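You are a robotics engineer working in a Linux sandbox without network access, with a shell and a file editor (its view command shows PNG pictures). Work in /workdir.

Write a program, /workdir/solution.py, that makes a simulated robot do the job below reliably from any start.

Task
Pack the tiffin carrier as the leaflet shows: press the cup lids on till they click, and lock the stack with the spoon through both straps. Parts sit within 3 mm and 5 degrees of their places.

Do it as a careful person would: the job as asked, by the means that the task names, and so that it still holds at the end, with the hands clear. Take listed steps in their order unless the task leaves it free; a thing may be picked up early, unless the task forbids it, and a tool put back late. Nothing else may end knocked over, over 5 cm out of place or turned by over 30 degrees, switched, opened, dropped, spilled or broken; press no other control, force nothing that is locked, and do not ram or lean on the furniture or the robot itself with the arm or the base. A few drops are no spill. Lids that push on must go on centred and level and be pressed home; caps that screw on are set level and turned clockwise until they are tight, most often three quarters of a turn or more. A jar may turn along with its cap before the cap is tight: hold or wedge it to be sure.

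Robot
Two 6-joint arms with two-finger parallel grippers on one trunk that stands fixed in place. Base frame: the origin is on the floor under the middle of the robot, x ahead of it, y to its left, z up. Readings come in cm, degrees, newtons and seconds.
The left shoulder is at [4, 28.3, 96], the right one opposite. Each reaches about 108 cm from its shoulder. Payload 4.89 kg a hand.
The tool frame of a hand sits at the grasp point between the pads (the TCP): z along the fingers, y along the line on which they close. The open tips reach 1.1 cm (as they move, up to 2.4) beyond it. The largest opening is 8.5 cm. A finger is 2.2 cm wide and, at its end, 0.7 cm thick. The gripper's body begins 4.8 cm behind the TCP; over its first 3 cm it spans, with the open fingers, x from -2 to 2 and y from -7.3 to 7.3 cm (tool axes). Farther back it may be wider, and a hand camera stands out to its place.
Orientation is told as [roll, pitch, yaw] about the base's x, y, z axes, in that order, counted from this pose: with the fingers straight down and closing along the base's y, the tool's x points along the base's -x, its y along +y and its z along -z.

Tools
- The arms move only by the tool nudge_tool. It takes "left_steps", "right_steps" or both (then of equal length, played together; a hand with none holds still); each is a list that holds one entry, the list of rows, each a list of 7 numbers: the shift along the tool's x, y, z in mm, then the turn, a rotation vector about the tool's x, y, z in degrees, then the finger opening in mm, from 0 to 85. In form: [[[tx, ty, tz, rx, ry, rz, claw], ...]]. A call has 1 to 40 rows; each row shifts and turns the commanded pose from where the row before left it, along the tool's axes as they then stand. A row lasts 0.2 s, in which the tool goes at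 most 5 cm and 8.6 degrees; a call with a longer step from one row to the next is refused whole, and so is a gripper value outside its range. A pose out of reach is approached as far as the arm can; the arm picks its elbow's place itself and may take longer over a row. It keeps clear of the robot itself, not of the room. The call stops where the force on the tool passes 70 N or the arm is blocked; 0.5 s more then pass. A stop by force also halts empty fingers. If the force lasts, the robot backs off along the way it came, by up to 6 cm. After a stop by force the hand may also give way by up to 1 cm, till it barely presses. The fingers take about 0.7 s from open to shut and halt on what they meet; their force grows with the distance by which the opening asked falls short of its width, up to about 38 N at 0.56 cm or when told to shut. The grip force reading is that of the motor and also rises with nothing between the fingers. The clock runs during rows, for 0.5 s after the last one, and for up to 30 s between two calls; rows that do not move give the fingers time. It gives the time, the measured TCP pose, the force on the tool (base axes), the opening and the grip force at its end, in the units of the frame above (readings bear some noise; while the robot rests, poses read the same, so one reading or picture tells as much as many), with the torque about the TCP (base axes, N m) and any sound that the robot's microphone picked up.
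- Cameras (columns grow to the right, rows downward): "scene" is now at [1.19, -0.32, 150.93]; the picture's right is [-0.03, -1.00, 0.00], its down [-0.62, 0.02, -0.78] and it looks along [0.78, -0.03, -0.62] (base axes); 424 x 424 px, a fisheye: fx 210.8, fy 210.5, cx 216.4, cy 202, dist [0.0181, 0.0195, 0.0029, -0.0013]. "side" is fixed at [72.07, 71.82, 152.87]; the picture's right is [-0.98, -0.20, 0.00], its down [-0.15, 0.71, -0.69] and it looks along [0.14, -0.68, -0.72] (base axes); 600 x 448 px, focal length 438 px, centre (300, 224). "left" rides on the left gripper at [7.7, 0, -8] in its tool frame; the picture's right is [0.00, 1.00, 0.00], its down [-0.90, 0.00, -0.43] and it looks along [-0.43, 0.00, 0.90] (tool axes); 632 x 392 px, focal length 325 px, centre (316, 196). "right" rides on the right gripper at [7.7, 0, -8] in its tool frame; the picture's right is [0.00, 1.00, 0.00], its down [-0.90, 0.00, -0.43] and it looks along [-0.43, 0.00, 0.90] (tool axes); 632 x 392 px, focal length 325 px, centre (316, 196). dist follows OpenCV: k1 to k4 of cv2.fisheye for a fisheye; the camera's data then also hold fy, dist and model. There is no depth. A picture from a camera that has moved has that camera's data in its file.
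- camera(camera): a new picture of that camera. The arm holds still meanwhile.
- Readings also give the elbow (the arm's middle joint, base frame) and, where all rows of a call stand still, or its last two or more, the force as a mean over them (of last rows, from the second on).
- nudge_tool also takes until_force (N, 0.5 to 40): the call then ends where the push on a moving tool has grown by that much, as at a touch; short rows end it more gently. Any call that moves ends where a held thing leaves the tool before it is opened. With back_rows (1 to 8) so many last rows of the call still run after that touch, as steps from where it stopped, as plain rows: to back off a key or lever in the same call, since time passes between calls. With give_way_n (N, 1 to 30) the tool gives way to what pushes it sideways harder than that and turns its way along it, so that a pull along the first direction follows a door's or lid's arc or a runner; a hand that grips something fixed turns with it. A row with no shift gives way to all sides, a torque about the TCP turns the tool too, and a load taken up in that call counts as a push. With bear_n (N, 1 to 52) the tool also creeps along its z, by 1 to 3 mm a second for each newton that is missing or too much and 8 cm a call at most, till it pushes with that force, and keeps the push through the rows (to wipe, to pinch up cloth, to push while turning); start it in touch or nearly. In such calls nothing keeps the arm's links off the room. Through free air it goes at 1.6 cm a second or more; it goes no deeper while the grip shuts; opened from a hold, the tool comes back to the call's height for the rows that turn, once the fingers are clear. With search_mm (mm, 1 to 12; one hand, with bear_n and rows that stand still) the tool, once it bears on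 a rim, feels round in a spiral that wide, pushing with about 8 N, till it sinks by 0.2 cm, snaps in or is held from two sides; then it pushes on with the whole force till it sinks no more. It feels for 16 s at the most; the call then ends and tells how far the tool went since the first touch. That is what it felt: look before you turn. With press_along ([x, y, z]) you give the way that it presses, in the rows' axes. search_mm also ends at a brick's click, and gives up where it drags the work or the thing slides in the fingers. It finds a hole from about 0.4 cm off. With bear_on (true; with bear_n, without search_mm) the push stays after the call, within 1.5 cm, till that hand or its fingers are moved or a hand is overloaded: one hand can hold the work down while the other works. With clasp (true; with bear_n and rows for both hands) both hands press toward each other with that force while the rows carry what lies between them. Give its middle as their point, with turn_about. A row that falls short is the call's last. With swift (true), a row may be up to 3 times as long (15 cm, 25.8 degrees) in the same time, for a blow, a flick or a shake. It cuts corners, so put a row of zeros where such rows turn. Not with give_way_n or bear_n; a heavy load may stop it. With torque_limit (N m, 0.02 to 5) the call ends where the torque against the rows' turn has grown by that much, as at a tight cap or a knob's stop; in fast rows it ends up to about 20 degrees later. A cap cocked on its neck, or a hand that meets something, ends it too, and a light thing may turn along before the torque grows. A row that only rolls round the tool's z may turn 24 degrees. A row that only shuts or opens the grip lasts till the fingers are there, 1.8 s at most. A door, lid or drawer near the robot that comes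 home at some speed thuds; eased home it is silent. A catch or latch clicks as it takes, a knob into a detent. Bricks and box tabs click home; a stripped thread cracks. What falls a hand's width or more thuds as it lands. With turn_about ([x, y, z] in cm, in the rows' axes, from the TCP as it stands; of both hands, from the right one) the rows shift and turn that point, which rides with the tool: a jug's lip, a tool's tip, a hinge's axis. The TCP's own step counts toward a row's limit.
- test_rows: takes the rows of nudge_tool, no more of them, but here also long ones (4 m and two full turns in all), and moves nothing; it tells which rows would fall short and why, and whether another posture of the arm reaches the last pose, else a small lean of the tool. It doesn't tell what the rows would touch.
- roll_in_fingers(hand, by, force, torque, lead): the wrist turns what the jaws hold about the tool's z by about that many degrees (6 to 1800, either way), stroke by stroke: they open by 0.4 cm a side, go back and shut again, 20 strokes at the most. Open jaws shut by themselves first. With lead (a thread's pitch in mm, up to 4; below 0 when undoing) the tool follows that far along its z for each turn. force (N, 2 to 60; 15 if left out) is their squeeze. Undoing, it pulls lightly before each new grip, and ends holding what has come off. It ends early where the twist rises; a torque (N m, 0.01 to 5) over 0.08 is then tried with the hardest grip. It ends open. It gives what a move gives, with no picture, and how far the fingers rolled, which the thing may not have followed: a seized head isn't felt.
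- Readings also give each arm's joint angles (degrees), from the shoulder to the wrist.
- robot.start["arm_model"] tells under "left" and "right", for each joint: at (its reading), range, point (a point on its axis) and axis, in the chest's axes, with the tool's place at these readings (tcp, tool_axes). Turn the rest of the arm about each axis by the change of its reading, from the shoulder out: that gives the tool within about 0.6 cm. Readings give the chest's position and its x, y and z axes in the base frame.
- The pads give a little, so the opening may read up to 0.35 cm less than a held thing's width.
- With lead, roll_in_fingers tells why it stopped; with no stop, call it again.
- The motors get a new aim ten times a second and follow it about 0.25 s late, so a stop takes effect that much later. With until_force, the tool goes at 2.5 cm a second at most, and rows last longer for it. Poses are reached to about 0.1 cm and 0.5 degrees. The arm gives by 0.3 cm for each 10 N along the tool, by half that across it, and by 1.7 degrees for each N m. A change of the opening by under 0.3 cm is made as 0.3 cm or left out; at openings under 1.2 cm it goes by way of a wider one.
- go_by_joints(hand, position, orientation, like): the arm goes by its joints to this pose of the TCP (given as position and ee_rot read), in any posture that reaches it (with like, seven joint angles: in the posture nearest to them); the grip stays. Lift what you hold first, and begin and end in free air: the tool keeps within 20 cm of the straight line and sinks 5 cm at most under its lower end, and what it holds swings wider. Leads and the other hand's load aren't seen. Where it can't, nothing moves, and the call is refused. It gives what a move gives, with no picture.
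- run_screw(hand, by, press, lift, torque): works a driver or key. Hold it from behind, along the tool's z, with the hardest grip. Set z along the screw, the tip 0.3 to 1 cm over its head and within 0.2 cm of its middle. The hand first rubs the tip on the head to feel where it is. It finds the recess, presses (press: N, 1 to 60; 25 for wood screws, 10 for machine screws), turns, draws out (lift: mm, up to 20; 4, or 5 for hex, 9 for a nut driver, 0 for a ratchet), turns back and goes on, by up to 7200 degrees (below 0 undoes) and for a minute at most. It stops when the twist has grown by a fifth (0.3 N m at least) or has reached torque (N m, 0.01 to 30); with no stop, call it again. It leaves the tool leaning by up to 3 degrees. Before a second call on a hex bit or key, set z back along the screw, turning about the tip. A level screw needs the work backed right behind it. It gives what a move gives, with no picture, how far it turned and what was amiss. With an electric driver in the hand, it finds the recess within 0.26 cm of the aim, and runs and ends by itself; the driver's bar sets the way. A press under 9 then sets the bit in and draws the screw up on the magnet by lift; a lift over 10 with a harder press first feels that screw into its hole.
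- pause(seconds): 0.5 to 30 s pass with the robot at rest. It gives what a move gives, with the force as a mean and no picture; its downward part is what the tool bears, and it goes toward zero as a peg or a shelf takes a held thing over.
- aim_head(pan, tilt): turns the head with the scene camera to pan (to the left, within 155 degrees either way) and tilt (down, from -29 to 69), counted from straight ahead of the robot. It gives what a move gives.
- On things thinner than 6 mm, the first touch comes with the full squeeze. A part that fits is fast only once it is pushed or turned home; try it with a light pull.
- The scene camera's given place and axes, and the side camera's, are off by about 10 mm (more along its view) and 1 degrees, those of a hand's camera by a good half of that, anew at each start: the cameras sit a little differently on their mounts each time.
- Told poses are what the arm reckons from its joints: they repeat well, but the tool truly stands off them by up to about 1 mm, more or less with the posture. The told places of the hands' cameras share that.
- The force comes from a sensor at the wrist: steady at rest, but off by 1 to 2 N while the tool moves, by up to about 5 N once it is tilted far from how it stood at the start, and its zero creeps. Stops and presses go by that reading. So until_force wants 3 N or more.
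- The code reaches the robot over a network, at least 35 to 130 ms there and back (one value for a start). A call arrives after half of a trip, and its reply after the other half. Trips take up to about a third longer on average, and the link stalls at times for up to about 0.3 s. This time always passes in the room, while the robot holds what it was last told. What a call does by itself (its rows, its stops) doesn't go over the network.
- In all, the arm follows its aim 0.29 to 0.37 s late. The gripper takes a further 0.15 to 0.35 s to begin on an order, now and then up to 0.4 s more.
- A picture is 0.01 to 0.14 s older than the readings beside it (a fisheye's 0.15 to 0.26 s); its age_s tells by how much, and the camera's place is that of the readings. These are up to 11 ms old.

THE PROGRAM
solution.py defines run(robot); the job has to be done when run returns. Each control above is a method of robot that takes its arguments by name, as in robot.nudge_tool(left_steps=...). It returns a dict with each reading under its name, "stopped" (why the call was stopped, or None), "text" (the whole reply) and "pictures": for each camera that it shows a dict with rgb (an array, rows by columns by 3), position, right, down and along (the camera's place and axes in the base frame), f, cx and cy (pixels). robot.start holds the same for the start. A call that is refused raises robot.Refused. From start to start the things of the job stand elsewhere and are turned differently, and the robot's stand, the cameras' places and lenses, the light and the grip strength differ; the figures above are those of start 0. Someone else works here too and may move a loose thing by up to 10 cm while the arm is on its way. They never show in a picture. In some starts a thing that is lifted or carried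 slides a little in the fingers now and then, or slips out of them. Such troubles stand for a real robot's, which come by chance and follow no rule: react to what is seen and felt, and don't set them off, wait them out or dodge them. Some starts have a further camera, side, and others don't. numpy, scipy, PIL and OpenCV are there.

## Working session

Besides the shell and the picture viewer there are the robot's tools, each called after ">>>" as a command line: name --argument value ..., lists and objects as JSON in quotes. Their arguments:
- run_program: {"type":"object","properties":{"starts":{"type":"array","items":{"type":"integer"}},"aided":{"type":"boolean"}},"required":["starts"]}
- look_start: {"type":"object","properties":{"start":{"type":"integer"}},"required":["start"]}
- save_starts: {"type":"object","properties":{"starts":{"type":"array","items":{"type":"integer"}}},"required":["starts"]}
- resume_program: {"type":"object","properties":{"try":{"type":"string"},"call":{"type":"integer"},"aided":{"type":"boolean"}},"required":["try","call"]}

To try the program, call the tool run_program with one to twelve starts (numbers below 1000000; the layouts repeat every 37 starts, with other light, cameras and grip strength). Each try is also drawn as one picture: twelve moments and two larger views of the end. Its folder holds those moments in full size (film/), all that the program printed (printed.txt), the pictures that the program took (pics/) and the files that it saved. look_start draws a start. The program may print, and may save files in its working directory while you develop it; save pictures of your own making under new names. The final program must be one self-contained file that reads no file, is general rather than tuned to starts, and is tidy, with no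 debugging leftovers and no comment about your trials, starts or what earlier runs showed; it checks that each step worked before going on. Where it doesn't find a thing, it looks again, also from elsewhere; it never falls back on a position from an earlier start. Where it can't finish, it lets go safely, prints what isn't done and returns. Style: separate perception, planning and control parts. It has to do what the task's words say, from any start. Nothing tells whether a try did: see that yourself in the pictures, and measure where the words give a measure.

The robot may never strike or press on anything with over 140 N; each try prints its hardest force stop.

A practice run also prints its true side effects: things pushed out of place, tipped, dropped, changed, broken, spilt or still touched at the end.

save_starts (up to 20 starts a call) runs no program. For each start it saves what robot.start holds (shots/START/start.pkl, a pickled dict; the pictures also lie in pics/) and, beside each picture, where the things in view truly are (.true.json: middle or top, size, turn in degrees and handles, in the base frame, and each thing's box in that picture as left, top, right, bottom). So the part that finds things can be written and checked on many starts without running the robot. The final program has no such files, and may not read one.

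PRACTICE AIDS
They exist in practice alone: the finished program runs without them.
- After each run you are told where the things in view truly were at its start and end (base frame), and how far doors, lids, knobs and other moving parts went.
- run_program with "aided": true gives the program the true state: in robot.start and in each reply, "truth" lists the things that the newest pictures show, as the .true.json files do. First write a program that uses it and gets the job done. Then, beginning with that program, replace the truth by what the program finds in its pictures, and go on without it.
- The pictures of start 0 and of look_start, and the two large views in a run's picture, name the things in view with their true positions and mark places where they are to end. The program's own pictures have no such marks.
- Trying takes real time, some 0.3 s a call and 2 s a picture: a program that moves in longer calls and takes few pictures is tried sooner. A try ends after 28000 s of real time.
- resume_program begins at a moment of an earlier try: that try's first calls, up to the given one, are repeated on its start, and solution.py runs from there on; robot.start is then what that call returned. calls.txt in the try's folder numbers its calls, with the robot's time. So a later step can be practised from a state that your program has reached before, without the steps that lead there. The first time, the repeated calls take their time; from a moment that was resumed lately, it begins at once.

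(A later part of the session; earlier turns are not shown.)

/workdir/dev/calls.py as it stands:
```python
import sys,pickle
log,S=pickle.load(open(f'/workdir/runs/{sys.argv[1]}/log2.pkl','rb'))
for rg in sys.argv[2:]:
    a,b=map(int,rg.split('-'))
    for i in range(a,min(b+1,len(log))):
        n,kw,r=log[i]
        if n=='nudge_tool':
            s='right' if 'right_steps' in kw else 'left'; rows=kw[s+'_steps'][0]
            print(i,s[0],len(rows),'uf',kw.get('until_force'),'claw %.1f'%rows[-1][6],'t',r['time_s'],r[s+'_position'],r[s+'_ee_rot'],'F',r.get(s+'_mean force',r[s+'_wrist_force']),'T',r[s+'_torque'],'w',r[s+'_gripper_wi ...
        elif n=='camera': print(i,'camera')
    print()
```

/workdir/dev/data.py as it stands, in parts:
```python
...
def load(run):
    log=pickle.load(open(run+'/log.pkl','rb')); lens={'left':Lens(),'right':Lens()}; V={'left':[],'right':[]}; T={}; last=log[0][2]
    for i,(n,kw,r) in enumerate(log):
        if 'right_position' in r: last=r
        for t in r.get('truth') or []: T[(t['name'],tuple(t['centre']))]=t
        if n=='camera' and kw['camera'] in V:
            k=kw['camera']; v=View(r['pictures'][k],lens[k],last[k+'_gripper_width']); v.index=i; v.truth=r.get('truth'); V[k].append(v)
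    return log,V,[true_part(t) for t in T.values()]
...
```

```bash
cd /workdir; cat > dev/t_dump.py <<'E'
import pickle,glob,sys,numpy as np
rows=[]
for run in sorted(glob.glob('/workdir/runs/0[345]*_start*')):
    try: log,S=pickle.load(open(run+'/log2.pkl','rb'))
    except Exception: continue
    seq=[];
    def flush():
        global seq
        if len(seq)>3:
            gf=[s[2] for s in seq[2:]]; w=[s[1] for s in seq[2:]]; left=[s[0] for s in seq if s[3]]
            rows.append((run.split('/')[-1],seq[0][0],min(gf),np.median(gf),min(w),left,seq))
        seq=[]
    for i,(n,kw,r) in enumerate(log):
        if n=='nudge_tool':
            s='right' if 'right_steps' in kw else 'left'; c=kw[s+'_steps'][0][-1][6]
            if abs(c-36.6)<.05: seq.append((i,r[s+'_gripper_width'],r[s+'_grip_force'],'left the tool' in (r['stopped'] or ''),r.get('heard','')))
            else: flush()
print(len(rows)); 
print('min gf pct',np.percentile([r[2] for r in rows],[0,5,10,25,50,75,100])); print('med gf',np.percentile([r[3] for r in rows],[0,5,10,25,50,75,100]))
for r in rows:
    if r[5] or r[2]<.35: print(r[0],r[1],r[5],' '.join(f"{'*' if s[3] else ''}{s[1]:.2f}/{s[2]:.1f}{'!' if s[4] else ''}" for s in r[6]))
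E
OMP_NUM_THREADS=1 python3 dev/t_dump.py | cut -c1-230 | head -70
```

```text
216
min gf pct [0.  0.  0.1 0.3 0.6 0.8 2.1]
med gf [0.     0.3375 0.5    0.8    1.05   1.25   2.8   ]
038_start12 490 [491, 492] 4.67/0.0 *3.81/6.5 *3.67/0.1 3.67/0.0 3.67/0.0 3.67/0.1 3.67/0.1 3.67/0.0 3.67/0.1 3.67/0.1 3.67/0.0 3.67/0.1
038_start12 533 [] 3.73/0.1 3.73/0.3 3.73/0.0 3.73/0.1 3.73/0.0 3.73/0.0 3.73/0.1 3.73/0.1 3.73/0.1 3.73/0.1 3.73/0.1
038_start12 575 [] 3.65/0.8 3.65/0.4 3.65/0.5 3.67/0.2 3.65/0.4 3.65/0.4 3.67/0.7 3.65/0.7 3.67/0.3 3.67/0.7 3.65/1.1
038_start13 469 [] 3.73/0.8 3.73/1.1 3.73/0.0 3.73/0.9 3.73/1.1 3.73/1.2 3.73/0.7 3.73/0.5 3.73/0.5 3.73/1.3 3.73/1.1
038_start15 459 [] 3.71/0.8 3.71/0.9 3.71/1.0 3.71/0.8 3.71/0.7 3.71/0.9 3.71/1.4 3.71/0.7 3.71/0.4 3.71/0.5 3.71/0.4 3.71/0.1
038_start15 491 [492] 4.05/0.1 *3.81/3.5 3.71/0.8 3.71/0.5 3.71/0.4 3.71/1.0 3.71/0.4 3.71/1.1 3.71/0.9 3.71/0.5 3.71/0.6
038_start16 463 [464] 3.34/14.9 *3.76/0.3 3.76/0.4 3.76/1.2 3.76/0.6 3.76/0.6 3.76/0.5 3.76/0.7 3.76/0.6 3.76/0.7 3.76/0.8
038_start2 470 [] 3.67/0.5 3.67/1.0 3.67/0.6 3.67/0.9 3.67/0.6 3.67/0.2 3.67/0.4 3.67/0.9 3.67/0.5 3.67/0.3 3.67/0.7 3.67/1.0
038_start2 533 [534] 4.55/0.3 *3.76/0.1 3.76/0.3 3.76/0.5 3.76/0.6 3.76/0.8 3.76/0.6 3.76/0.9 3.76/0.4 3.76/0.4 3.76/0.2
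038_start22 489 [489] *3.85/3.2 3.67/0.6 3.67/0.7 3.67/0.7 3.67/0.7 3.67/1.0 3.67/0.7 3.67/0.4 3.67/0.4 3.67/0.9 3.67/0.1 3.67/1.0
038_start22 521 [522] 4.65/0.5 *3.81/3.3 3.71/1.0 3.71/0.5 3.71/1.2 3.71/0.9 3.71/1.1 3.71/0.7 3.71/1.0 3.71/0.7 3.71/0.8
038_start36 485 [485] *3.72/1.0 3.72/0.4 3.72/0.7 3.72/0.6 3.72/1.1 3.72/1.6 3.72/0.4 3.72/1.2 3.72/1.0 3.72/0.8 3.72/1.5
040_start4 503 [] 3.68/1.4 3.68/1.3 3.68/0.8 3.68/0.9 3.68/0.7 3.68/0.4 3.68/1.1 3.68/0.5 3.68/0.3 3.68/0.5 3.68/0.8
041_start14 169 [170] 3.80/0.1 *3.83/0.2 3.64/0.1 3.64/0.0 3.64/0.1 3.64/0.1 3.64/0.0 3.64/0.1 3.64/0.1 3.64/0.1 3.64/0.0 3.64/0.1
041_start14 212 [213] 3.47/0.1 *3.76/1.3 3.73/0.0 3.73/0.0 3.73/0.0 3.73/0.1 3.73/0.0 3.73/0.1 3.73/0.1 3.73/0.1 3.73/0.1 3.73/0.0
041_start14 255 [] 3.67/0.7 3.67/1.1 3.67/0.8 3.67/0.9 3.67/0.2 3.67/1.3 3.67/0.5 3.67/0.8 3.67/0.4 3.67/0.4 3.67/0.9 3.67/0.7
041_start14 318 [319] 3.37/19.2 *3.67/0.1 3.73/0.1 3.67/0.0 3.67/0.1 3.67/0.1 3.67/0.0 3.67/0.0 3.67/0.1 3.67/0.1 3.67/0.0
041_start14 392 [392] *4.64/0.0 3.73/1.2 3.73/1.2 3.73/1.1 3.73/0.5 3.73/0.9 3.73/1.0 3.73/1.0 3.73/1.4 3.73/0.8 3.73/1.4
044_start1 388 [389] 3.67/0.5 *3.67/0.0 3.67/0.3 3.67/0.3 3.67/0.1 3.67/0.5 3.67/1.0 3.67/0.7 3.67/0.8 3.67/0.2 3.67/0.2 3.67/0.4
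044_start11 511 [512] 3.72/1.6 *3.72/0.3 3.72/0.2 3.72/0.3 3.72/0.4 3.72/1.0 3.72/0.5 3.72/0.7 3.72/0.1 3.72/0.3 3.72/0.8
044_start16 445 [446] 3.23/11.6 *3.76/0.4 3.76/0.8 3.76/0.8 3.76/0.3 3.76/0.8 3.76/1.0 3.76/0.8 3.76/0.7 3.76/0.8 3.76/0.4 3.76/0.4
044_start18 476 [477] 3.65/0.3 *3.77/0.0 3.72/0.5 3.72/0.1 3.72/0.6 3.72/0.0 3.72/1.0 3.72/0.4 3.72/0.3 3.72/0.1 3.72/0.1
044_start19 468 [] 3.73/0.8 3.73/0.7 3.73/1.4 3.73/0.6 3.73/0.9 3.73/0.0 3.73/0.3 3.73/0.7 3.73/0.9 3.73/0.4 3.73/0.8
044_start22 603 [603] *3.74/0.8 3.74/0.5 3.74/0.4 3.74/0.2 3.74/0.3 3.74/0.3 3.74/0.5 3.74/0.2 3.74/0.0 3.74/0.2 3.74/0.2 3.74/0.8
044_start23 434 [] 3.67/1.1 3.67/1.6 3.67/0.6 3.67/1.1 3.67/0.7 3.67/0.7 3.67/1.2 3.67/0.7 3.67/0.7 3.67/1.1 3.67/0.8 3.67/0.3
044_start23 497 [] 3.72/1.2 3.72/0.6 3.72/0.8 3.72/0.0 3.72/0.7 3.72/1.1 3.72/0.7 3.72/0.7 3.72/0.5 3.72/0.9 3.72/0.7
044_start3 404 [] 3.71/1.0 3.71/0.3 3.71/1.5 3.71/0.9 3.71/1.1 3.71/1.0 3.71/1.2 3.71/0.3 3.71/0.8 3.71/1.0 3.71/0.3 3.71/0.4
044_start3 467 [467] *3.81/3.6 3.57/1.9 3.57/1.9 3.57/2.1 3.57/1.9 3.57/1.5 3.57/2.1 3.57/2.2 3.57/1.5 3.57/1.7 3.57/1.8
044_start7 383 [384] 3.80/0.4 *3.72/0.3 3.72/0.5 3.72/0.6 3.72/0.4 3.72/0.9 3.72/1.0 3.72/0.3 3.72/0.6 3.72/0.7 3.72/0.7 3.72/0.8
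044_start7 415 [415] *3.69/0.4 3.69/0.4 3.69/0.0 3.69/0.2 3.69/0.7 3.69/0.4 3.69/0.7 3.69/0.4 3.69/0.7 3.69/1.1 3.69/0.3 3.69/0.3
044_start7 447 [] 3.69/0.7 3.69/0.3 3.69/0.0 3.69/0.7 3.69/1.0 3.69/1.0 3.69/0.7 3.69/0.7 3.69/0.7 3.69/1.2 3.69/1.0 3.69/1.1
047_start21 406 [407] 4.64/0.1 *3.76/1.7 3.72/0.7 3.76/0.8 3.72/0.4 3.76/0.8 3.72/0.8 3.72/1.2 3.72/0.9 3.76/1.5 3.72/1.1 3.72/1.2
047_start24 495 [499] 3.68/1.9 3.68/0.7 3.68/1.2 3.68/1.2 *3.68/0.9 3.68/0.4 3.68/0.7 3.68/0.3 3.68/0.5 3.68/0.9 3.68/0.8 3.68/0.8 3.68/0.9
047_start26 455 [455] *4.65/0.2 3.72/1.5 3.72/1.2 3.72/1.8 3.72/1.4 3.72/1.2 3.72/0.9 3.72/1.0 3.72/1.3 3.72/1.6
047_start27 492 [] 3.67/0.9 3.67/1.3 3.67/0.5 3.67/0.5 3.67/0.8 3.67/0.9 3.67/0.4 3.67/0.8 3.67/0.3 3.67/0.8 3.67/1.1
047_start28 691 [691] *3.72/0.1 3.72/0.6 3.72/1.0 3.72/0.5 3.72/0.7 3.72/0.7 3.72/0.5 3.72/0.4 3.72/1.0 3.72/0.6 3.72/0.2
047_start43 448 [449] 4.25/0.1 *3.74/0.5 3.74/1.1 3.74/0.0 3.74/0.3 3.74/0.9 3.74/0.2 3.74/0.7 3.74/0.6 3.74/0.7 3.74/0.4 3.74/0.4
047_start43 511 [511] *4.64/0.1 3.71/0.6 3.71/0.9 3.71/1.1 3.67/0.7 3.67/0.3 3.67/0.6 3.67/0.7 3.67/0.7 3.67/0.4 3.67/0.3
047_start46 483 [] 3.67/1.4 3.67/0.8 3.67/0.8 3.67/0.8 3.67/0.7 3.67/0.9 3.67/0.2 3.67/0.7 3.67/0.8 3.67/1.1 3.67/0.9
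048_start24 436 [] 3.68/1.4 3.68/0.7 3.68/1.1 3.68/1.3 3.68/1.1 3.68/0.3 3.68/1.3 3.68/1.0 3.68/1.2 3.68/0.9 3.68/0.8 3.68/1.2
048_start28 530 [] 3.67/0.7 3.67/0.9 3.67/0.8 3.67/0.5 3.67/0.8 3.67/1.2 3.67/0.6 3.67/0.7 3.67/0.1 3.67/0.5 3.67/0.8
048_start31 431 [432] 4.44/1.7 *3.74/1.0 3.74/0.0 3.74/0.8 3.74/0.1 3.74/0.7 3.74/0.2 3.74/0.5 3.74/0.2 3.74/1.3 3.74/0.4 3.74/0.6
048_start31 494 [494] *3.71/0.0 3.74/0.6 3.74/0.4 3.74/0.5 3.74/0.1 3.74/0.1 3.74/0.3 3.74/0.1 3.74/0.6 3.74/0.7 3.74/0.9
048_start32 463 [464] 4.59/0.2 *3.74/0.9 3.74/0.7 3.74/0.7 3.74/0.5 3.74/0.7 3.74/0.8 3.74/0.6 3.74/1.3 3.74/0.8 3.74/0.7
048_start33 424 [425, 426] 3.64/0.0 *4.28/2.1 *4.63/0.0 3.68/1.6 3.68/0.2 3.68/0.8 3.68/0.3 3.68/0.9 3.68/1.0 3.68/0.3 3.68/0.9 3.68/1.2 3.68/0.8 3.68/0.3
048_start35 376 [377] 4.60/0.3 *3.72/2.0 3.67/1.4 3.67/0.7 3.67/0.7 3.67/0.7 3.67/0.5 3.67/0.6 3.67/0.4 3.67/0.7 3.67/0.8 3.67/1.2
048_start35 435 [447] 3.72/1.3 3.72/1.0 3.72/1.9 3.72/1.5 3.72/0.9 3.72/0.9 3.72/1.1 3.72/0.9 3.72/1.5 3.72/1.6 *3.72/2.0 3.67/0.8 3.72/1.8 3.67/0.5 3.67/0.8 3.72/1.7
048_start61 402 [] 3.70/0.6 3.70/0.9 3.70/1.2 3.70/0.2 3.70/0.6 3.70/0.8 3.70/0.5 3.70/1.2 3.70/0.6 3.70/1.0 3.70/1.1 3.70/0.7
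048_start61 466 [467] 4.03/0.2 *3.76/0.6 3.76/0.8 3.76/0.5 3.76/0.7 3.76/0.4 3.76/0.5 3.76/0.4 3.76/0.2 3.76/0.2 3.76/0.7 3.76/0.8
051_start103 407 [] 3.72/1.0 3.72/1.1 3.67/0.3 3.67/0.9 3.67/0.8 3.67/0.8 3.67/0.8 3.67/0.6 3.67/1.6 3.67/1.1 3.67/1.3
051_start103 470 [470] *3.67/0.6 3.67/0.4 3.67/0.2 3.67/0.6 3.67/0.8 3.67/0.1 3.67/0.2
051_start103 507 [] 3.67/0.8 3.67/0.9 3.67/0.2 3.67/1.2 3.67/1.3 3.67/0.6 3.67/0.4 3.67/0.3 3.67/0.8 3.67/1.0 3.67/1.2 3.67/0.8
051_start106 380 [380] *3.96/2.3 3.72/1.4 3.72/1.5 3.72/1.3 3.72/1.1 3.72/1.3 3.72/0.7 3.72/1.3 3.72/1.4 3.72/0.9 3.72/0.7 3.72/0.8
051_start106 412 [412] *4.40/1.5 3.60/1.8 3.60/1.5 3.60/2.0 3.60/1.9 3.60/2.2 3.60/2.0 3.60/1.6 3.60/1.7 3.60/1.9 3.60/1.8
051_start107 407 [408] 4.16/0.1 *3.76/3.2 3.72/0.7 3.72/0.9 3.72/0.5 3.72/0.8 3.72/1.1 3.72/0.4 3.72/0.5 3.72/0.4 3.72/0.9 3.72/0.8
051_start107 438 [439] 3.97/0.1 *3.72/0.0 3.72/0.0 3.72/0.0 3.72/0.0 3.72/0.0 3.72/0.1 3.72/0.1 3.72/0.1 3.72/0.0 3.72/0.1
051_start108 413 [414] 3.77/0.8 *4.05/0.1 3.71/0.8 3.71/0.8 3.71/1.1 3.71/1.1 3.71/0.2 3.71/0.3 3.71/1.1 3.71/0.9 3.71/1.2 3.71/0.9
051_start108 445 [446] 4.11/1.7 *3.77/0.2 3.77/0.7 3.77/0.7 3.77/0.3 3.77/0.8 3.77/0.9 3.77/0.9 3.77/0.2 3.77/0.6 3.77/0.3
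051_start110 387 [] 3.73/0.6 3.73/1.4 3.67/1.4 3.67/0.5 3.67/1.2 3.67/0.9 3.67/0.8 3.67/0.8 3.67/0.3 3.67/0.7 3.67/1.5 3.67/0.9
051_start111 465 [466] 3.29/12.9 *3.72/0.6 3.72/1.4 3.72/1.6 3.72/0.2 3.72/0.5 3.72/0.5 3.72/0.6 3.72/0.6 3.72/0.4 3.72/0.4
053_start109 48 [61] 3.67/0.5 3.67/0.8 3.67/0.8 3.67/0.6 3.67/1.1 3.67/1.1 3.67/0.6 3.67/1.0 3.67/1.3 3.67/1.1 3.67/0.8 *3.67/1.3 3.67/0.8
056_start112 394 [395] 3.12/10.6 *3.72/0.3 3.72/1.2 3.72/0.4 3.72/0.7 3.72/0.9 3.72/0.4 3.72/0.6 3.72/1.0 3.72/0.6 3.72/0.7 3.72/0.4
056_start112 457 [458] 3.69/0.1 *3.72/0.8 3.69/0.9 3.69/0.7 3.69/0.3 3.69/0.1 3.69/0.5 3.69/0.4 3.69/0.7 3.69/0.3 3.69/0.5
056_start113 375 [] 3.69/1.2 3.69/1.4 3.69/0.9 3.69/1.1 3.69/1.0 3.69/0.7 3.69/0.3 3.69/1.1 3.69/0.7 3.69/1.3 3.69/0.5 3.69/0.9
056_start113 407 [407] *4.55/1.6 3.72/1.1 3.72/0.9 3.72/0.4 3.72/0.7 3.72/0.9 3.72/0.4 3.72/0.8 3.72/0.6 3.72/0.5 3.72/0.5
056_start115 467 [468] 3.60/0.0 *4.58/0.0 3.71/0.8 3.67/1.0 3.67/1.0 3.67/1.1 3.67/1.0 3.67/1.0 3.67/0.2 3.67/0.4 3.67/0.8 3.67/0.5
056_start116 440 [441] 3.25/14.2 *3.72/0.1 3.76/0.5 3.76/0.0 3.76/0.4 3.76/0.5 3.76/0.8 3.76/0.3 3.76/0.2 3.76/0.1 3.76/0.7
```

```bash
cd /workdir; for a in "056_start112 390-397" "056_start116 436-443" "056_start113 403-409" "051_start107 434-452" "056_start115 463-470"; do python3 dev/calls.py $a | sed -E 's/\[[-0-9., ]*\] \[[-0-9., ]*\] F/F/; s/T \[[-0-9., ]*\]//' | cut -c1-150; done; python3 - <<'E'
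import pickle
log,S=pickle.load(open('/workdir/runs/056_start112/log2.pkl','rb'))
for i in (393,394,395): print(log[i][2]['text'][:700],'\n')
E
```

```text
390 camera
391 r 9 uf 6.0 claw 58.0 t 900.7 F [-0.17, 0.18, 0.86]  w 5.79 gf 0.0  
392 r 1 uf None claw 43.4 t 902.2 F [-0.23, 0.31, 1.09]  w 4.41 gf 0.1  
393 r 1 uf None claw 40.0 t 903.6 F [-0.22, 0.33, 1.12]  w 4.01 gf 0.1  
394 r 1 uf None claw 36.6 t 905.0 F [-0.21, 0.34, 2.01]  w 3.12 gf 10.6  
395 r 2 uf None claw 36.6 t 905.6 F [-0.41, 0.06, 0.85]  w 3.72 gf 0.3 in row 1 (right hand): the held thing left the tool; the comma 
396 r 9 uf 9.0 claw 36.6 t 908.0 F [0.22, 0.52, 0.23]  w 3.72 gf 1.2  
397 r 8 uf None claw 36.6 t 910.3 F [-0.42, 0.83, 0.31]  w 3.72 gf 0.4  

436 camera
437 r 9 uf 6.0 claw 58.0 t 1046.0 F [-0.03, 0.49, 0.19]  w 5.79 gf 0.1  
438 r 1 uf None claw 43.4 t 1047.3 F [0.05, 0.51, 0.22]  w 4.41 gf 0.0  
439 r 1 uf None claw 40.0 t 1048.8 F [0.04, 0.48, 0.21]  w 4.01 gf 0.2  
440 r 1 uf None claw 36.6 t 1050.3 F [0.05, 0.47, 0.69]  w 3.25 gf 14.2  
441 r 2 uf None claw 36.6 t 1051.0 F [-0.32, 0.43, 0.37]  w 3.72 gf 0.1 in row 2 (right hand): the held thing left the tool; the comma 
442 r 10 uf 9.0 claw 36.6 t 1053.8 F [-0.11, 0.96, -0.77]  w 3.76 gf 0.5  
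443 r 8 uf None claw 36.6 t 1056.1 F [-0.38, 0.68, -0.47]  w 3.76 gf 0.0  

403 camera
404 r 10 uf 6.0 claw 58.0 t 971.3 F [-0.08, 1.2, -0.28]  w 5.8 gf 0.0  
405 r 1 uf None claw 43.4 t 972.7 F [-0.07, 1.16, -0.15]  w 4.32 gf 0.0  
406 r 1 uf None claw 40.0 t 974.3 F [-0.09, 1.14, -0.12]  w 4.0 gf 0.0  
407 r 1 uf None claw 36.6 t 976.2 F [-0.11, 1.1, 0.42]  w 4.55 gf 1.6 in row 1 (right hand): the held thing left the tool; the comma 
408 r 2 uf None claw 36.6 t 977.3 F [0.19, 1.16, -0.5]  w 3.72 gf 1.1  
409 r 9 uf 9.0 claw 36.6 t 979.9 F [-0.01, 1.16, -0.57]  w 3.72 gf 0.9  

434 camera
435 r 9 uf 6.0 claw 46.0 t 1044.5 F [-1.03, -0.27, -0.39]  w 4.6 gf 0.0  
436 r 1 uf None claw 43.4 t 1046.0 F [-1.13, -0.22, -0.43]  w 4.33 gf 0.0  
437 r 1 uf None claw 40.0 t 1047.5 F [-1.14, -0.24, -0.43]  w 3.99 gf 0.1  
438 r 1 uf None claw 36.6 t 1049.0 F [-1.08, -0.31, -0.25]  w 3.97 gf 0.1  
439 r 2 uf None claw 36.6 t 1049.6 F [-1.18, -0.22, -0.44]  w 3.72 gf 0.0 in row 1 (right hand): the held thing left the tool; the comma 
440 r 9 uf 9.0 claw 36.6 t 1052.1 F [-0.49, -0.83, -0.38]  w 3.72 gf 0.0  
441 r 23 uf 9.0 claw 36.6 t 1057.4 F [-0.96, -0.63, -0.63]  w 3.72 gf 0.0  
442 r 3 uf None claw 36.6 t 1058.7 F [-1.59, -0.11, -0.54]  w 3.72 gf 0.0  
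443 camera
444 r 3 uf 6.0 claw 36.6 t 1060.2 F [-0.77, -0.83, -0.5]  w 3.72 gf 0.0  
445 r 40 uf 5.0 claw 36.6 t 1069.0 F [-0.9, -0.7, -0.3]  w 3.72 gf 0.1  
446 r 3 uf 5.0 claw 36.6 t 1070.3 F [-0.96, -0.58, -0.08]  w 3.72 gf 0.1  
447 camera
448 r 3 uf 5.0 claw 36.6 t 1071.8 F [-1.05, -0.31, -0.09]  w 3.72 gf 0.1  
449 r 9 uf 5.0 claw 36.6 t 1074.3 F [-0.6, -0.37, -0.43]  w 3.72 gf 0.0  
450 r 15 uf 3.0 claw 36.6 t 1078.0 F [-0.66, -0.78, 0.22]  w 3.72 gf 0.1  
451 r 1 uf None claw 43.0 t 1079.1 F [-0.78, -0.71, -0.06]  w 4.33 gf 0.0  
452 r 2 uf None claw 43.0 t 1080.2 F [-0.78, -0.66, -0.08]  w 4.33 gf 0.0  

463 camera
464 r 10 uf 6.0 claw 58.0 t 1094.0 F [-0.81, 1.2, -0.91]  w 5.81 gf 0.1  
465 r 1 uf None claw 43.4 t 1095.3 F [-0.8, 1.19, -0.69]  w 4.41 gf 0.0  
466 r 1 uf None claw 40.0 t 1096.8 F [-0.71, 1.2, -0.68]  w 3.99 gf 0.1  
467 r 1 uf None claw 36.6 t 1098.5 F [-0.57, 1.26, -0.3]  w 3.6 gf 0.0  
468 r 2 uf None claw 36.6 t 1099.3 F [-0.59, 1.28, -0.61]  w 4.58 gf 0.0 in row 2 (right hand): the held thing left the tool; the comma 
469 r 2 uf None claw 36.6 t 1100.4 F [-0.63, 1.28, -0.44]  w 3.71 gf 0.8  
470 r 9 uf 9.0 claw 36.6 t 1102.9 F [-0.58, 1.01, -1.31]  w 3.67 gf 1.0  

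time_s: 903.6
left_position: [41.97, 39.98, 108.0]
left_ee_rot: [0.0, 0.0, -0.1]
left_wrist_force: [-0.2, 1.4, 0.1]
left_mean force: [-0.16, 1.17, 0.05]
left_torque: [-0.19, -0.01, -0.03]
left_gripper_width: 8.51
left_grip_force: 0.0
left_joint angles: [-18.6, -21.6, 0.0, 116.4, 94.8, 90.0, -18.7]
left_elbow: [-8.6, 36.3, 135.52]
right_position: [29.08, -65.63, 78.98]
right_ee_rot: [0.2, 12.1, -65.2]
right_wrist_force: [-0.3, 0.2, 0.9]
right_mean force: [-0.22, 0.33, 1.12]
right_torque: [-0.05, -0.07, 0.01]
right_gripper_width: 4.01
right_grip_force: 0.1
right_joint angles: [-69.1, 7.0, 0.0, 141.6, 136.5, 90.6, -3.8]
right_elbow: [8.49, -46.6, 138.19]
right joints allow a turn about the tool 

time_s: 905.0
left_position: [41.96, 39.99, 108.0]
left_ee_rot: [0.0, 0.0, -0.1]
left_wrist_force: [0.2, 1.1, -0.1]
left_mean force: [-0.13, 1.16, 0.02]
left_torque: [-0.16, 0.04, -0.03]
left_gripper_width: 8.51
left_grip_force: 0.1
left_joint angles: [-18.6, -21.6, 0.0, 116.4, 94.8, 90.0, -18.7]
left_elbow: [-8.6, 36.3, 135.52]
right_position: [29.1, -65.66, 79.05]
right_ee_rot: [0.2, 12.1, -65.2]
right_wrist_force: [-0.5, 0.9, 6.0]
right_mean force: [-0.21, 0.34, 2.01]
right_torque: [-0.04, -0.06, 0.01]
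right_gripper_width: 3.12
right_grip_force: 10.6
right_joint angles: [-69.1, 6.9, 0.0, 141.5, 136.3, 90.6, -3.8]
right_elbow: [8.48, -46.48, 138.19]
right joints allow a turn about the tool 

time_s: 905.6
left_position: [41.97, 39.97, 108.0]
left_ee_rot: [0.0, 0.0, -0.1]
left_wrist_force: [-0.2, 1.0, 0.1]
left_mean force: [-0.1, 1.13, -0.02]
left_torque: [-0.15, -0.01, -0.03]
left_gripper_width: 8.51
left_grip_force: 0.2
left_joint angles: [-18.6, -21.6, 0.0, 116.4, 94.8, 90.0, -18.7]
left_elbow: [-8.6, 36.3, 135.52]
right_position: [29.08, -65.64, 78.96]
right_ee_rot: [0.2, 12.1, -65.2]
right_wrist_force: [-0.5, -0.3, 0.5]
right_mean force: [-0.41, 0.06, 0.85]
right_torque: [0.02, -0.09, 0.0]
right_gripper_width: 3.72
right_grip_force: 0.3
right_joint angles: [-69.1, 7.0, 0.0, 141.6, 136.6, 90.6, -3.8]
right_elbow: [8.49, -46.6, 138.21]
right joints allow a turn about the tool' 
```

```bash
cd /workdir; ls runs/056_start112 | head -20; python3 - <<'E'
import pickle,glob
log,S=pickle.load(open('/workdir/runs/056_start112/log2.pkl','rb'))
for i in (390,399,400,401,420,425,430):
    if log[i][2].get('truth'): print(i,[t for t in log[i][2]['truth'] if 'dumpling' in t['name']][:3])
import numpy as np
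n=0;odd=0
for run in sorted(glob.glob('/workdir/runs/05[16]_start*')):
    log,S=pickle.load(open(run+'/log2.pkl','rb'))
    for i,(nm,kw,r) in enumerate(log):
        if nm=='nudge_tool':
            s='right' if 'right_steps' in kw else 'left'; c=kw[s+'_steps'][0][-1][6]
            if abs(c-40)<.05 and len(kw[s+'_steps'][0])==1:
                print(run[-12:],i,' '.join(f"{q[s+'_gripper_width']:.2f}/{q[s+'_grip_force']:.1f}@{q['time_s']-p['time_s']:.1f}{'*' if q['stopped'] else ''}" for (_,_,p),(_,_,q) in zip(log[i-2:i+3],log[i-1:i+4]) if 'time_s' in p and 'time_s' in q and s+'_gripper_width' in q))
E
```

```text
calls.txt
film
film.png
log2.pkl
out.txt
pics
printed.txt
solution.py
390 [{'name': 'fried dumpling', 'centre': [50.5, -63.5, 77.4], 'size': [4.0, 4.0, 3.6], 'yaw': 45.0, 'tilt': 0, 'foot_top_z': [75.6, 79.2]}, {'name': 'fried dumpling', 'centre': [45.8, -68.3, 77.4], 'size': [4.0, 4.0, 3.6], 'yaw': 85.0, 'tilt': 0, 'foot_top_z': [75.6, 79.2]}, {'name': 'fried dumpling', 'centre': [28.9, -65.1, 77.4], 'size': [4.0, 4.0, 3.6], 'yaw': -151.0, 'tilt': 0, 'foot_top_z': [75.6, 79.2]}]
399 [{'name': 'fried dumpling', 'centre': [50.5, -63.5, 77.4], 'size': [4.0, 4.0, 3.6], 'yaw': 45.0, 'tilt': 0, 'foot_top_z': [75.6, 79.2]}, {'name': 'fried dumpling', 'centre': [45.8, -68.3, 77.4], 'size': [4.0, 4.0, 3.6], 'yaw': 85.0, 'tilt': 0, 'foot_top_z': [75.6, 79.2]}, {'name': 'fried dumpling', 'centre': [54.9, -45.0, 95.8], 'size': [4.0, 4.0, 3.6], 'yaw': -10.0, 'tilt': 0, 'foot_top_z': [94.0, 97.6]}]
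400 [{'name': 'fried dumpling', 'centre': [50.5, -63.5, 77.4], 'size': [4.0, 4.0, 3.6], 'yaw': 45.0, 'tilt': 0, 'foot_top_z': [75.6, 79.2]}, {'name': 'fried dumpling', 'centre': [45.8, -68.3, 77.4], 'size': [4.0, 4.0, 3.6], 'yaw': 85.0, 'tilt': 0, 'foot_top_z': [75.6, 79.2]}, {'name': 'fried dumpling', 'centre': [54.9, -45.0, 95.8], 'size': [4.0, 4.0, 3.6], 'yaw': -10.0, 'tilt': 0, 'foot_top_z': [94.0, 97.6]}]
401 [{'name': 'fried dumpling', 'centre': [50.5, -63.5, 77.4], 'size': [4.0, 4.0, 3.6], 'yaw': 45.0, 'tilt': 0, 'foot_top_z': [75.6, 79.2]}, {'name': 'fried dumpling', 'centre': [45.8, -68.3, 77.4], 'size': [4.0, 4.0, 3.6], 'yaw': 85.0, 'tilt': 0, 'foot_top_z': [75.6, 79.2]}, {'name': 'fried dumpling', 'centre': [54.9, -45.0, 95.7], 'size': [4.0, 4.0, 3.6], 'yaw': -9.0, 'tilt': 0, 'foot_top_z': [93.9, 97.6]}]
420 [{'name': 'fried dumpling', 'centre': [50.5, -63.5, 77.4], 'size': [4.0, 4.0, 3.6], 'yaw': 45.0, 'tilt': 0, 'foot_top_z': [75.6, 79.2]}, {'name': 'fried dumpling', 'centre': [45.8, -68.3, 77.4], 'size': [4.0, 4.0, 3.6], 'yaw': 85.0, 'tilt': 0, 'foot_top_z': [75.6, 79.2]}, {'name': 'fried dumpling', 'centre': [54.5, -47.1, 82.2], 'size': [4.0, 4.0, 3.6], 'yaw': -9.0, 'tilt': 0, 'foot_top_z': [80.4, 84.0]}]
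425 [{'name': 'fried dumpling', 'centre': [50.6, -63.4, 77.4], 'size': [4.0, 4.0, 3.6], 'yaw': 45.0, 'tilt': 0, 'foot_top_z': [75.6, 79.2]}, {'name': 'fried dumpling', 'centre': [45.8, -68.3, 77.4], 'size': [4.0, 4.0, 3.6], 'yaw': 85.0, 'tilt': 0, 'foot_top_z': [75.6, 79.2]}, {'name': 'fried dumpling', 'centre': [54.5, -47.1, 82.2], 'size': [4.0, 4.0, 3.6], 'yaw': -9.0, 'tilt': 0, 'foot_top_z': [80.4, 84.0]}]
430 [{'name': 'fried dumpling', 'centre': [56.4, -43.6, 95.9], 'size': [4.0, 4.0, 3.6], 'yaw': 137.0, 'tilt': 0, 'foot_top_z': [94.1, 97.7]}, {'name': 'fried dumpling', 'centre': [45.8, -68.3, 77.4], 'size': [4.0, 4.0, 3.6], 'yaw': 85.0, 'tilt': 0, 'foot_top_z': [75.6, 79.2]}, {'name': 'fried dumpling', 'centre': [54.5, -47.1, 82.2], 'size': [4.0, 4.0, 3.6], 'yaw': -9.0, 'tilt': 0, 'foot_top_z': [80.4, 84.0]}]
051_start100 389 4.32/0.1@1.3 4.05/0.1@1.6 3.72/1.1@1.6 3.72/1.8@1.2 3.72/0.7@2.5
051_start100 421 4.32/0.0@1.3 4.05/0.0@1.6 3.72/1.2@1.6 3.72/1.1@1.2 3.72/1.1@2.6
051_start100 452 4.32/0.0@1.4 4.05/0.0@1.6 3.63/1.5@1.6 3.63/1.1@1.1 3.63/1.2@2.6
051_start101 377 4.32/0.0@1.4 4.04/0.0@1.6 3.72/1.6@1.6 3.69/1.2@1.2 3.69/0.7@2.6
051_start101 408 4.32/0.1@1.4 4.04/0.0@1.6 3.72/0.7@1.6 3.69/1.3@1.2 3.69/1.1@2.6
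051_start101 439 4.32/0.0@1.4 4.04/0.1@1.6 3.69/1.4@1.7 3.69/0.7@1.1 3.69/0.6@2.6
051_start102 428 4.33/0.1@1.3 4.02/0.1@1.6 3.63/1.8@1.6 3.63/1.5@1.2 3.63/1.4@2.6
051_start102 460 4.33/0.0@1.4 4.02/0.1@1.6 3.59/1.1@1.6 3.59/1.1@1.2 3.59/1.2@2.7
051_start102 492 4.41/0.1@1.4 4.02/0.0@1.6 3.67/1.6@1.6 3.67/1.9@1.2 3.67/1.8@2.5
051_start103 406 4.31/0.1@1.4 4.05/0.1@1.7 3.72/1.0@1.6 3.72/1.1@1.2 3.67/0.3@2.6
051_start103 437 4.40/0.1@1.4 4.00/0.3@1.7 3.67/0.9@1.6 3.67/1.5@1.2 3.63/1.5@2.6
051_start103 469 4.40/0.2@1.3 4.00/0.1@1.7 3.67/0.6@1.9* 3.67/0.4@1.2 3.67/0.2@2.7
051_start103 506 4.31/0.2@1.3 4.05/0.1@1.7 3.67/0.8@1.7 3.67/0.9@1.2 3.67/0.2@2.5
051_start105 373 4.31/0.1@1.4 4.05/0.0@1.6 3.72/1.5@1.6 3.72/1.5@1.2 3.72/1.5@2.5
051_start105 405 4.31/0.0@1.3 4.05/0.1@1.6 3.69/1.1@1.7 3.69/0.9@1.1 3.69/1.0@2.6
051_start105 436 4.31/0.0@1.3 4.01/0.0@1.6 3.69/1.3@1.7 3.69/1.5@1.1 3.69/1.3@2.6
051_start106 379 4.40/0.1@1.3 4.00/0.0@1.6 3.96/2.3@1.9* 3.72/1.4@1.1 3.72/1.5@2.8
051_start106 411 4.40/0.0@1.3 4.00/0.1@1.5 4.40/1.5@1.8* 3.60/1.8@1.1 3.60/1.5@2.5
051_start106 442 4.32/0.1@1.3 4.05/0.1@1.5 3.72/1.2@1.6 3.72/1.2@1.1 3.72/1.1@2.5
051_start107 374 4.33/0.2@1.3 4.03/0.1@1.5 3.72/1.3@1.5 3.72/1.5@1.1 3.67/1.6@2.5
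051_start107 406 4.41/0.1@1.2 3.99/0.1@1.6 4.16/0.1@1.4 3.76/3.2@0.6* 3.72/0.7@2.9
051_start107 437 4.33/0.0@1.5 3.99/0.1@1.5 3.97/0.1@1.5 3.72/0.0@0.6* 3.72/0.0@2.5
051_start107 468 4.33/0.0@1.3 4.03/0.1@1.5 3.67/1.0@1.5 3.67/1.2@1.1 3.67/0.7@2.5
051_start108 380 4.32/0.2@1.3 4.05/0.1@1.5 3.67/0.7@1.4 3.67/1.0@1.1 3.67/0.7@2.5
051_start108 412 4.39/0.1@1.3 4.01/0.0@1.4 3.77/0.8@1.5 4.05/0.1@0.9* 3.71/0.8@1.1
051_start108 444 4.32/0.1@1.3 4.01/0.1@1.5 4.11/1.7@1.6 3.77/0.2@0.6* 3.77/0.7@2.7
051_start110 386 4.32/0.1@1.3 4.03/0.1@1.6 3.73/0.6@1.5 3.73/1.4@1.2 3.67/1.4@2.5
051_start110 418 4.32/0.0@1.4 4.00/0.1@1.6 3.64/1.6@1.5 3.64/0.8@1.2 3.64/1.7@2.5
051_start110 449 4.32/0.1@1.6 4.03/0.2@1.5 3.73/1.0@1.6 3.73/0.9@1.1 3.73/1.8@2.8
051_start111 432 4.31/0.1@1.4 4.03/0.0@1.6 3.72/1.5@1.6 3.72/1.7@1.2 3.72/1.3@2.6
051_start111 464 4.40/0.1@1.4 4.00/0.0@1.6 3.29/12.9@1.8 3.72/0.6@0.7* 3.72/1.4@2.7
051_start111 495 4.31/0.1@1.4 4.03/0.1@1.6 3.69/1.1@1.7 3.69/1.5@1.2 3.69/0.7@2.7
056_start112 393 4.41/0.1@1.5 4.01/0.1@1.4 3.12/10.6@1.4 3.72/0.3@0.6* 3.72/1.2@2.4
056_start112 425 4.31/0.0@1.3 4.05/0.1@1.4 3.72/1.4@1.4 3.72/1.3@1.1 3.72/1.1@2.5
056_start112 456 4.41/0.0@1.2 4.01/0.0@1.4 3.69/0.1@1.6 3.72/0.8@0.6* 3.69/0.9@2.7
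056_start113 374 4.32/0.1@1.5 4.03/0.1@1.6 3.69/1.2@1.6 3.69/1.4@1.1 3.69/0.9@2.6
056_start113 406 4.32/0.0@1.4 4.00/0.0@1.6 4.55/1.6@1.9* 3.72/1.1@1.1 3.72/0.9@2.6
056_start113 437 4.32/0.1@1.6 4.03/0.1@1.6 3.72/1.1@1.6 3.69/1.0@1.2 3.69/1.2@2.5
056_start114 381 4.32/0.0@1.4 4.03/0.0@1.6 3.67/1.2@1.7 3.67/1.3@1.2 3.67/1.6@2.7
056_start114 413 4.39/0.0@1.6 4.01/0.1@1.7 3.67/1.3@1.6 3.67/2.0@1.2 3.67/1.2@2.6
056_start114 444 4.32/0.1@1.3 4.03/0.0@1.7 3.67/0.7@1.6 3.67/1.0@1.2 3.67/0.8@2.6
056_start115 382 4.41/0.1@1.3 3.99/0.1@1.5 3.71/6.8@1.6 3.71/0.6@1.1 3.71/1.2@2.7
056_start115 435 4.30/0.1@1.3 4.03/0.1@1.5 3.71/1.7@1.5 3.71/1.0@1.1 3.71/1.3@2.5
056_start115 466 4.41/0.0@1.3 3.99/0.1@1.5 3.60/0.0@1.7 4.58/0.0@0.8* 3.71/0.8@1.1
056_start116 375 4.31/0.1@1.3 4.05/0.2@1.6 3.72/1.5@1.5 3.72/1.3@1.1 3.69/0.7@2.5
056_start116 407 4.41/0.2@1.5 4.01/0.0@1.5 3.55/1.9@1.6 3.55/1.7@1.1 3.55/1.8@2.5
056_start116 439 4.41/0.0@1.3 4.01/0.2@1.5 3.25/14.2@1.5 3.72/0.1@0.7* 3.76/0.5@2.8
056_start117 397 4.31/0.1@1.3 4.03/0.0@1.7 3.67/1.1@1.6 3.67/1.3@1.1 3.67/1.2@2.8
056_start117 430 4.31/0.1@1.2 4.03/0.1@1.6 3.67/0.7@1.6 3.67/1.2@1.2 3.67/1.2@2.5
056_start117 461 4.40/0.1@1.4 4.00/0.1@1.6 3.64/1.5@1.6 3.64/1.1@1.2 3.64/1.5@2.5
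056_start118 380 4.33/0.1@1.1 4.06/0.0@1.4 3.71/1.6@1.5 3.71/0.9@1.0 3.67/1.3@2.5
056_start118 412 4.33/0.0@1.3 4.06/0.0@1.4 3.67/0.6@1.5 3.67/0.5@1.0 3.67/0.5@2.7
056_start118 444 4.33/0.0@1.3 4.02/0.0@1.4 3.71/0.1@1.4 3.71/0.0@0.6* 3.71/0.7@2.5
056_start118 487 4.41/0.0@1.3 4.02/0.1@1.4 3.71/2.3@1.3 3.67/2.4@1.1 3.67/1.8@2.4
056_start119 381 4.40/0.1@1.3 4.00/0.0@1.6 3.66/0.3@1.6 3.85/5.5@1.0* 3.74/0.8@2.5
056_start119 413 4.40/0.2@1.3 4.00/0.0@1.6 3.59/1.8@1.6 3.59/1.3@1.1 3.59/1.4@2.6
056_start119 445 4.40/0.1@1.3 4.00/0.1@1.6 3.48/2.4@1.6 3.77/6.1@0.6* 3.74/1.0@2.7
056_start120 403 4.32/0.1@1.3 4.04/0.1@1.5 3.68/1.2@1.5 3.68/1.1@1.1 3.68/1.5@2.4
056_start120 434 4.32/0.0@1.2 4.00/0.1@1.6 3.68/0.4@1.6* 3.68/0.7@1.1 3.68/0.6@2.6
056_start120 465 4.32/0.1@1.3 4.00/0.1@1.5 4.64/0.6@1.5 4.28/1.6@0.5* 3.72/0.6@1.1
056_start121 388 4.42/0.1@1.4 4.00/0.0@1.6 3.68/0.4@1.7 3.68/0.6@1.2 3.68/0.5@2.6
056_start121 420 4.42/0.1@1.4 4.00/0.0@1.6 3.68/14.8@1.7 3.71/0.1@0.9* 3.78/0.5@2.8
056_start121 451 4.32/0.0@1.3 4.03/0.1@1.7 3.68/0.6@1.7 3.68/1.4@1.2 3.68/1.1@2.8
056_start123 380 4.32/0.0@1.2 4.03/0.1@1.5 3.68/1.2@1.4 3.68/0.9@1.1 3.68/0.9@2.6
056_start123 412 4.32/0.0@1.4 4.03/0.1@1.5 3.68/0.9@1.4 3.68/1.1@1.0 3.68/1.2@2.7
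056_start123 443 4.32/0.0@1.3 4.03/0.0@1.5 3.71/0.9@1.4 3.71/1.6@1.0 3.71/1.7@2.5
```

```bash
cd /workdir; cat > solution.py <<'E'
def run(robot):
    def send(*claws):
        r=robot.nudge_tool(right_steps=[[[0,0,0,0,0,0,10*c] for c in claws]])
        return f"{r['right_gripper_width']:.2f}/{r['right_grip_force']:.1f}{'*' if r['stopped'] else ''}"
    V={'A':[[4.34],[4.0],[3.66]],'B':[[3.66]],'C':[[4.46],[4.06],[3.66]],'D':[[4.16],[3.66]],'E':[[4.34],[4.0],[3.55]],'F':[[4.3],[3.9],[3.5]],'G':[[3.5]],'H':[[4.2],[3.6]]}
    with open('out.txt','w') as f:
        for k in range(7):
            for n,v in V.items():
                out=[send(*c) for c in v]+[send(v[-1][-1],v[-1][-1])]
                send(5.8 if k%2==0 else 4.8)
                print(n,k,' '.join(out),file=f)
E
```

```text
(no output)
```

>>> resume_program --try "056_start112" --call 391

```text
start 112: the program ran to its end; ended at 1197 s after 238 calls; force stops 0; side effects: tiffin kachori broken; picture: runs/058_start112/film.png
truly, at the start (base frame, cm): tiffin frame middle [65.8, -54.6, 83.2], turned 169.0 degrees; deep tiffin tin middle [66.8, -28.7, 78.6], turned 26.0 degrees; tiffin cover middle [83.6, -18.1, 76.6], turned 40.0 degrees; flatbread tin middle [97.4, -27.7, 77.4], turned -8.0 degrees; relish cup middle [31.3, -80.8, 77.1], turned -134.0 degrees; tiffin divider middle [36.8, -87.8, 77.4], turned -126.0 degrees; fried dumpling middle [50.5, -63.5, 77.4], turned 45.0 degrees; relish cup middle [34.1, -58.9, 77.1], turned 45.0 degrees; deep tiffin tin middle [81.8, -40.1, 78.6], turned 40.0 degrees; fried dumpling middle [45.8, -68.3, 77.4], turned 85.0 degrees; tiffin handle middle [51.4, -72.0, 79.1], turned -135.0 degrees; relish cup middle [25.7,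 -75.4, 77.1], turned -65.0 degrees; fried dumpling middle [28.9, -65.1, 77.4], turned -151.0 degrees; locking spoon middle [53.1, -78.6, 76.7], turned -135.0 degrees; relish cup lid middle [45.1, -58.8, 76.7], turned 45.0 degrees; relish cup lid middle [39.6, -64.3, 76.7], turned 45.0 degrees
truly, at the end (base frame, cm): tiffin frame middle [55.2, -43.9, 83.2], turned -134.0 degrees; deep tiffin tin middle [55.3, -43.9, 77.4], turned 59.0 degrees; tiffin cover middle [83.6, -18.1, 76.6], turned 40.0 degrees; flatbread tin middle [97.4, -27.7, 77.4], turned -8.0 degrees; relish cup middle [57.5, -46.0, 76.4], turned -107.0 degrees; tiffin divider middle [55.5, -42.6, 82.2], turned -14.0 degrees; fried dumpling middle [50.5, -63.5, 77.4], turned 45.0 degrees; relish cup middle [56.0, -40.9, 76.4], turned -3.0 degrees; deep tiffin tin middle [55.2, -43.9, 82.9], turned 65.0 degrees; fried dumpling middle [45.8, -68.3, 77.4], turned 85.0 degrees; tiffin handle middle [51.4, -72.0, 79.1], turned -135.0 degrees; relish cup middle [52.2, -44.8, 76.4], turned 31.0 degrees; fried dumpling middle [28.8, -65.0, 77.4], turned -150.0 degrees; locking spoon middle [53.1, -78.6, 76.7], turned -135.0 degrees; relish cup lid middle [57.5, -46.0, 78.6], turned 142.0 degrees; relish cup lid middle [56.0, -40.9, 78.6], turned -12.0 degrees
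```

```bash
cd /workdir; sort -s -k1,1 runs/058_start112/out.txt
```

```text
A 0 4.41/0.0 4.01/0.0 3.15/11.0 3.72/1.0*
A 1 4.35/0.0 4.05/0.0 3.69/1.4 3.69/0.6
A 2 4.35/0.0 4.05/0.1 3.69/0.5 3.69/0.4
A 3 4.41/0.1 4.01/0.1 3.72/0.3 3.72/0.2
A 4 4.35/0.0 3.95/0.0 3.69/0.8 3.69/0.3
A 5 4.35/0.1 4.05/0.1 3.69/0.1 3.69/0.7
A 6 4.41/0.1 4.01/0.1 3.72/0.0 3.72/0.1
B 0 3.76/2.4* 3.72/0.5
B 1 3.72/0.4 3.72/0.7
B 2 3.69/0.7 3.69/0.3
B 3 3.72/0.4 3.72/0.4
B 4 3.72/0.8 3.72/0.4
B 5 3.69/0.4 3.69/0.0
B 6 3.72/0.0 3.72/0.0
C 0 4.48/0.0 4.08/0.0 3.72/0.6 3.72/0.3
C 1 4.48/0.0 4.08/0.0 4.24/1.5* 3.69/1.0
C 2 4.48/0.1 4.08/0.1 3.72/0.4 3.72/0.7
C 3 4.52/0.1 4.12/0.0 3.72/0.8 3.72/0.1
C 4 4.48/0.1 4.08/0.1 3.72/0.3 3.72/0.1
C 5 4.48/0.0 4.08/0.0 3.69/0.3 3.69/0.1
C 6 4.52/0.0 4.12/0.0 3.72/0.0 3.72/0.2
D 0 4.20/0.1 3.55/2.3 3.55/2.0
D 1 4.16/0.1 3.72/1.1 3.72/0.5
D 2 4.20/0.0 3.72/0.2 3.72/0.3
D 3 4.12/0.1 3.69/0.5 3.69/0.0
D 4 4.20/0.0 3.72/0.7 3.72/0.2
D 5 4.16/0.1 3.69/0.1 3.69/0.5
D 6 4.20/0.0 3.72/0.1 3.72/0.0
E 0 4.31/0.2 4.05/0.1 3.59/1.3 3.59/1.3
E 1 4.41/0.1 4.01/0.0 3.80/5.2* 3.65/1.0
E 2 4.41/0.1 4.01/0.1 3.51/1.9 3.51/1.4
E 3 4.35/0.1 4.05/0.0 3.59/0.5 3.59/1.3
E 4 4.31/0.0 4.01/0.1 3.55/1.3 3.55/0.9
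E 5 4.35/0.0 3.95/0.1 3.15/16.7 3.55/0.0*
E 6 4.31/0.0 4.01/0.0 3.65/0.0 3.65/0.6
F 0 4.28/0.0 3.88/0.0 3.55/1.3 3.55/1.6
F 1 4.28/0.1 3.91/0.1 3.59/1.4 3.59/1.3
F 2 4.28/0.0 3.88/0.1 3.51/1.3 3.51/0.9
F 3 4.28/0.0 3.88/0.0 3.55/0.8 3.55/1.6
F 4 4.35/0.2 3.95/0.0 3.19/21.0 3.55/0.4*
F 5 4.35/0.0 3.95/0.0 3.40/1.1 3.40/1.0
F 6 4.31/0.0 3.91/0.0 3.55/0.8 3.55/0.2
G 0 3.80/9.0* 3.55/1.6
G 1 3.55/1.3* 3.55/1.9
G 2 3.55/0.5 3.55/0.8
G 3 3.55/0.9 3.55/1.6
G 4 3.51/0.1* 3.55/0.1
G 5 3.51/1.1 3.51/0.8
G 6 3.40/1.5 3.40/1.7
H 0 4.20/0.1 3.69/1.5 3.69/1.0
H 1 4.24/0.1 4.56/1.2* 3.69/0.3
H 2 4.24/0.1 4.56/0.0* 3.59/0.8
H 3 4.24/0.2 3.51/1.4 3.51/2.1
H 4 4.24/0.1 3.65/0.0 3.65/0.3
H 5 4.20/0.0 3.59/0.1 3.59/0.6
H 6 4.24/0.1 3.69/0.2 3.69/0.3
```

```bash
cd /workdir; cat > dev/exp_close.sh <<'F'
#!/bin/bash
cat > /workdir/solution.py <<E
def run(robot):
    def send(*claws):
        r=robot.nudge_tool(right_steps=[[[0,0,0,0,0,0,10*c] for c in claws]])
        return f"{r['right_gripper_width']:.2f}/{r['right_grip_force']:.1f}{'*' if r['stopped'] else ''}"
    v=$1
    for k in range(${2:-20}):
        out=[send(c) for c in v]+[send(v[-1],v[-1])]
        send(5.8 if k%2==0 else 4.8)
        print(k,' '.join(out))
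E
F
chmod +x dev/exp_close.sh; dev/exp_close.sh "[4.45,4.08,3.68]" 24
```

```text
(no output)
```

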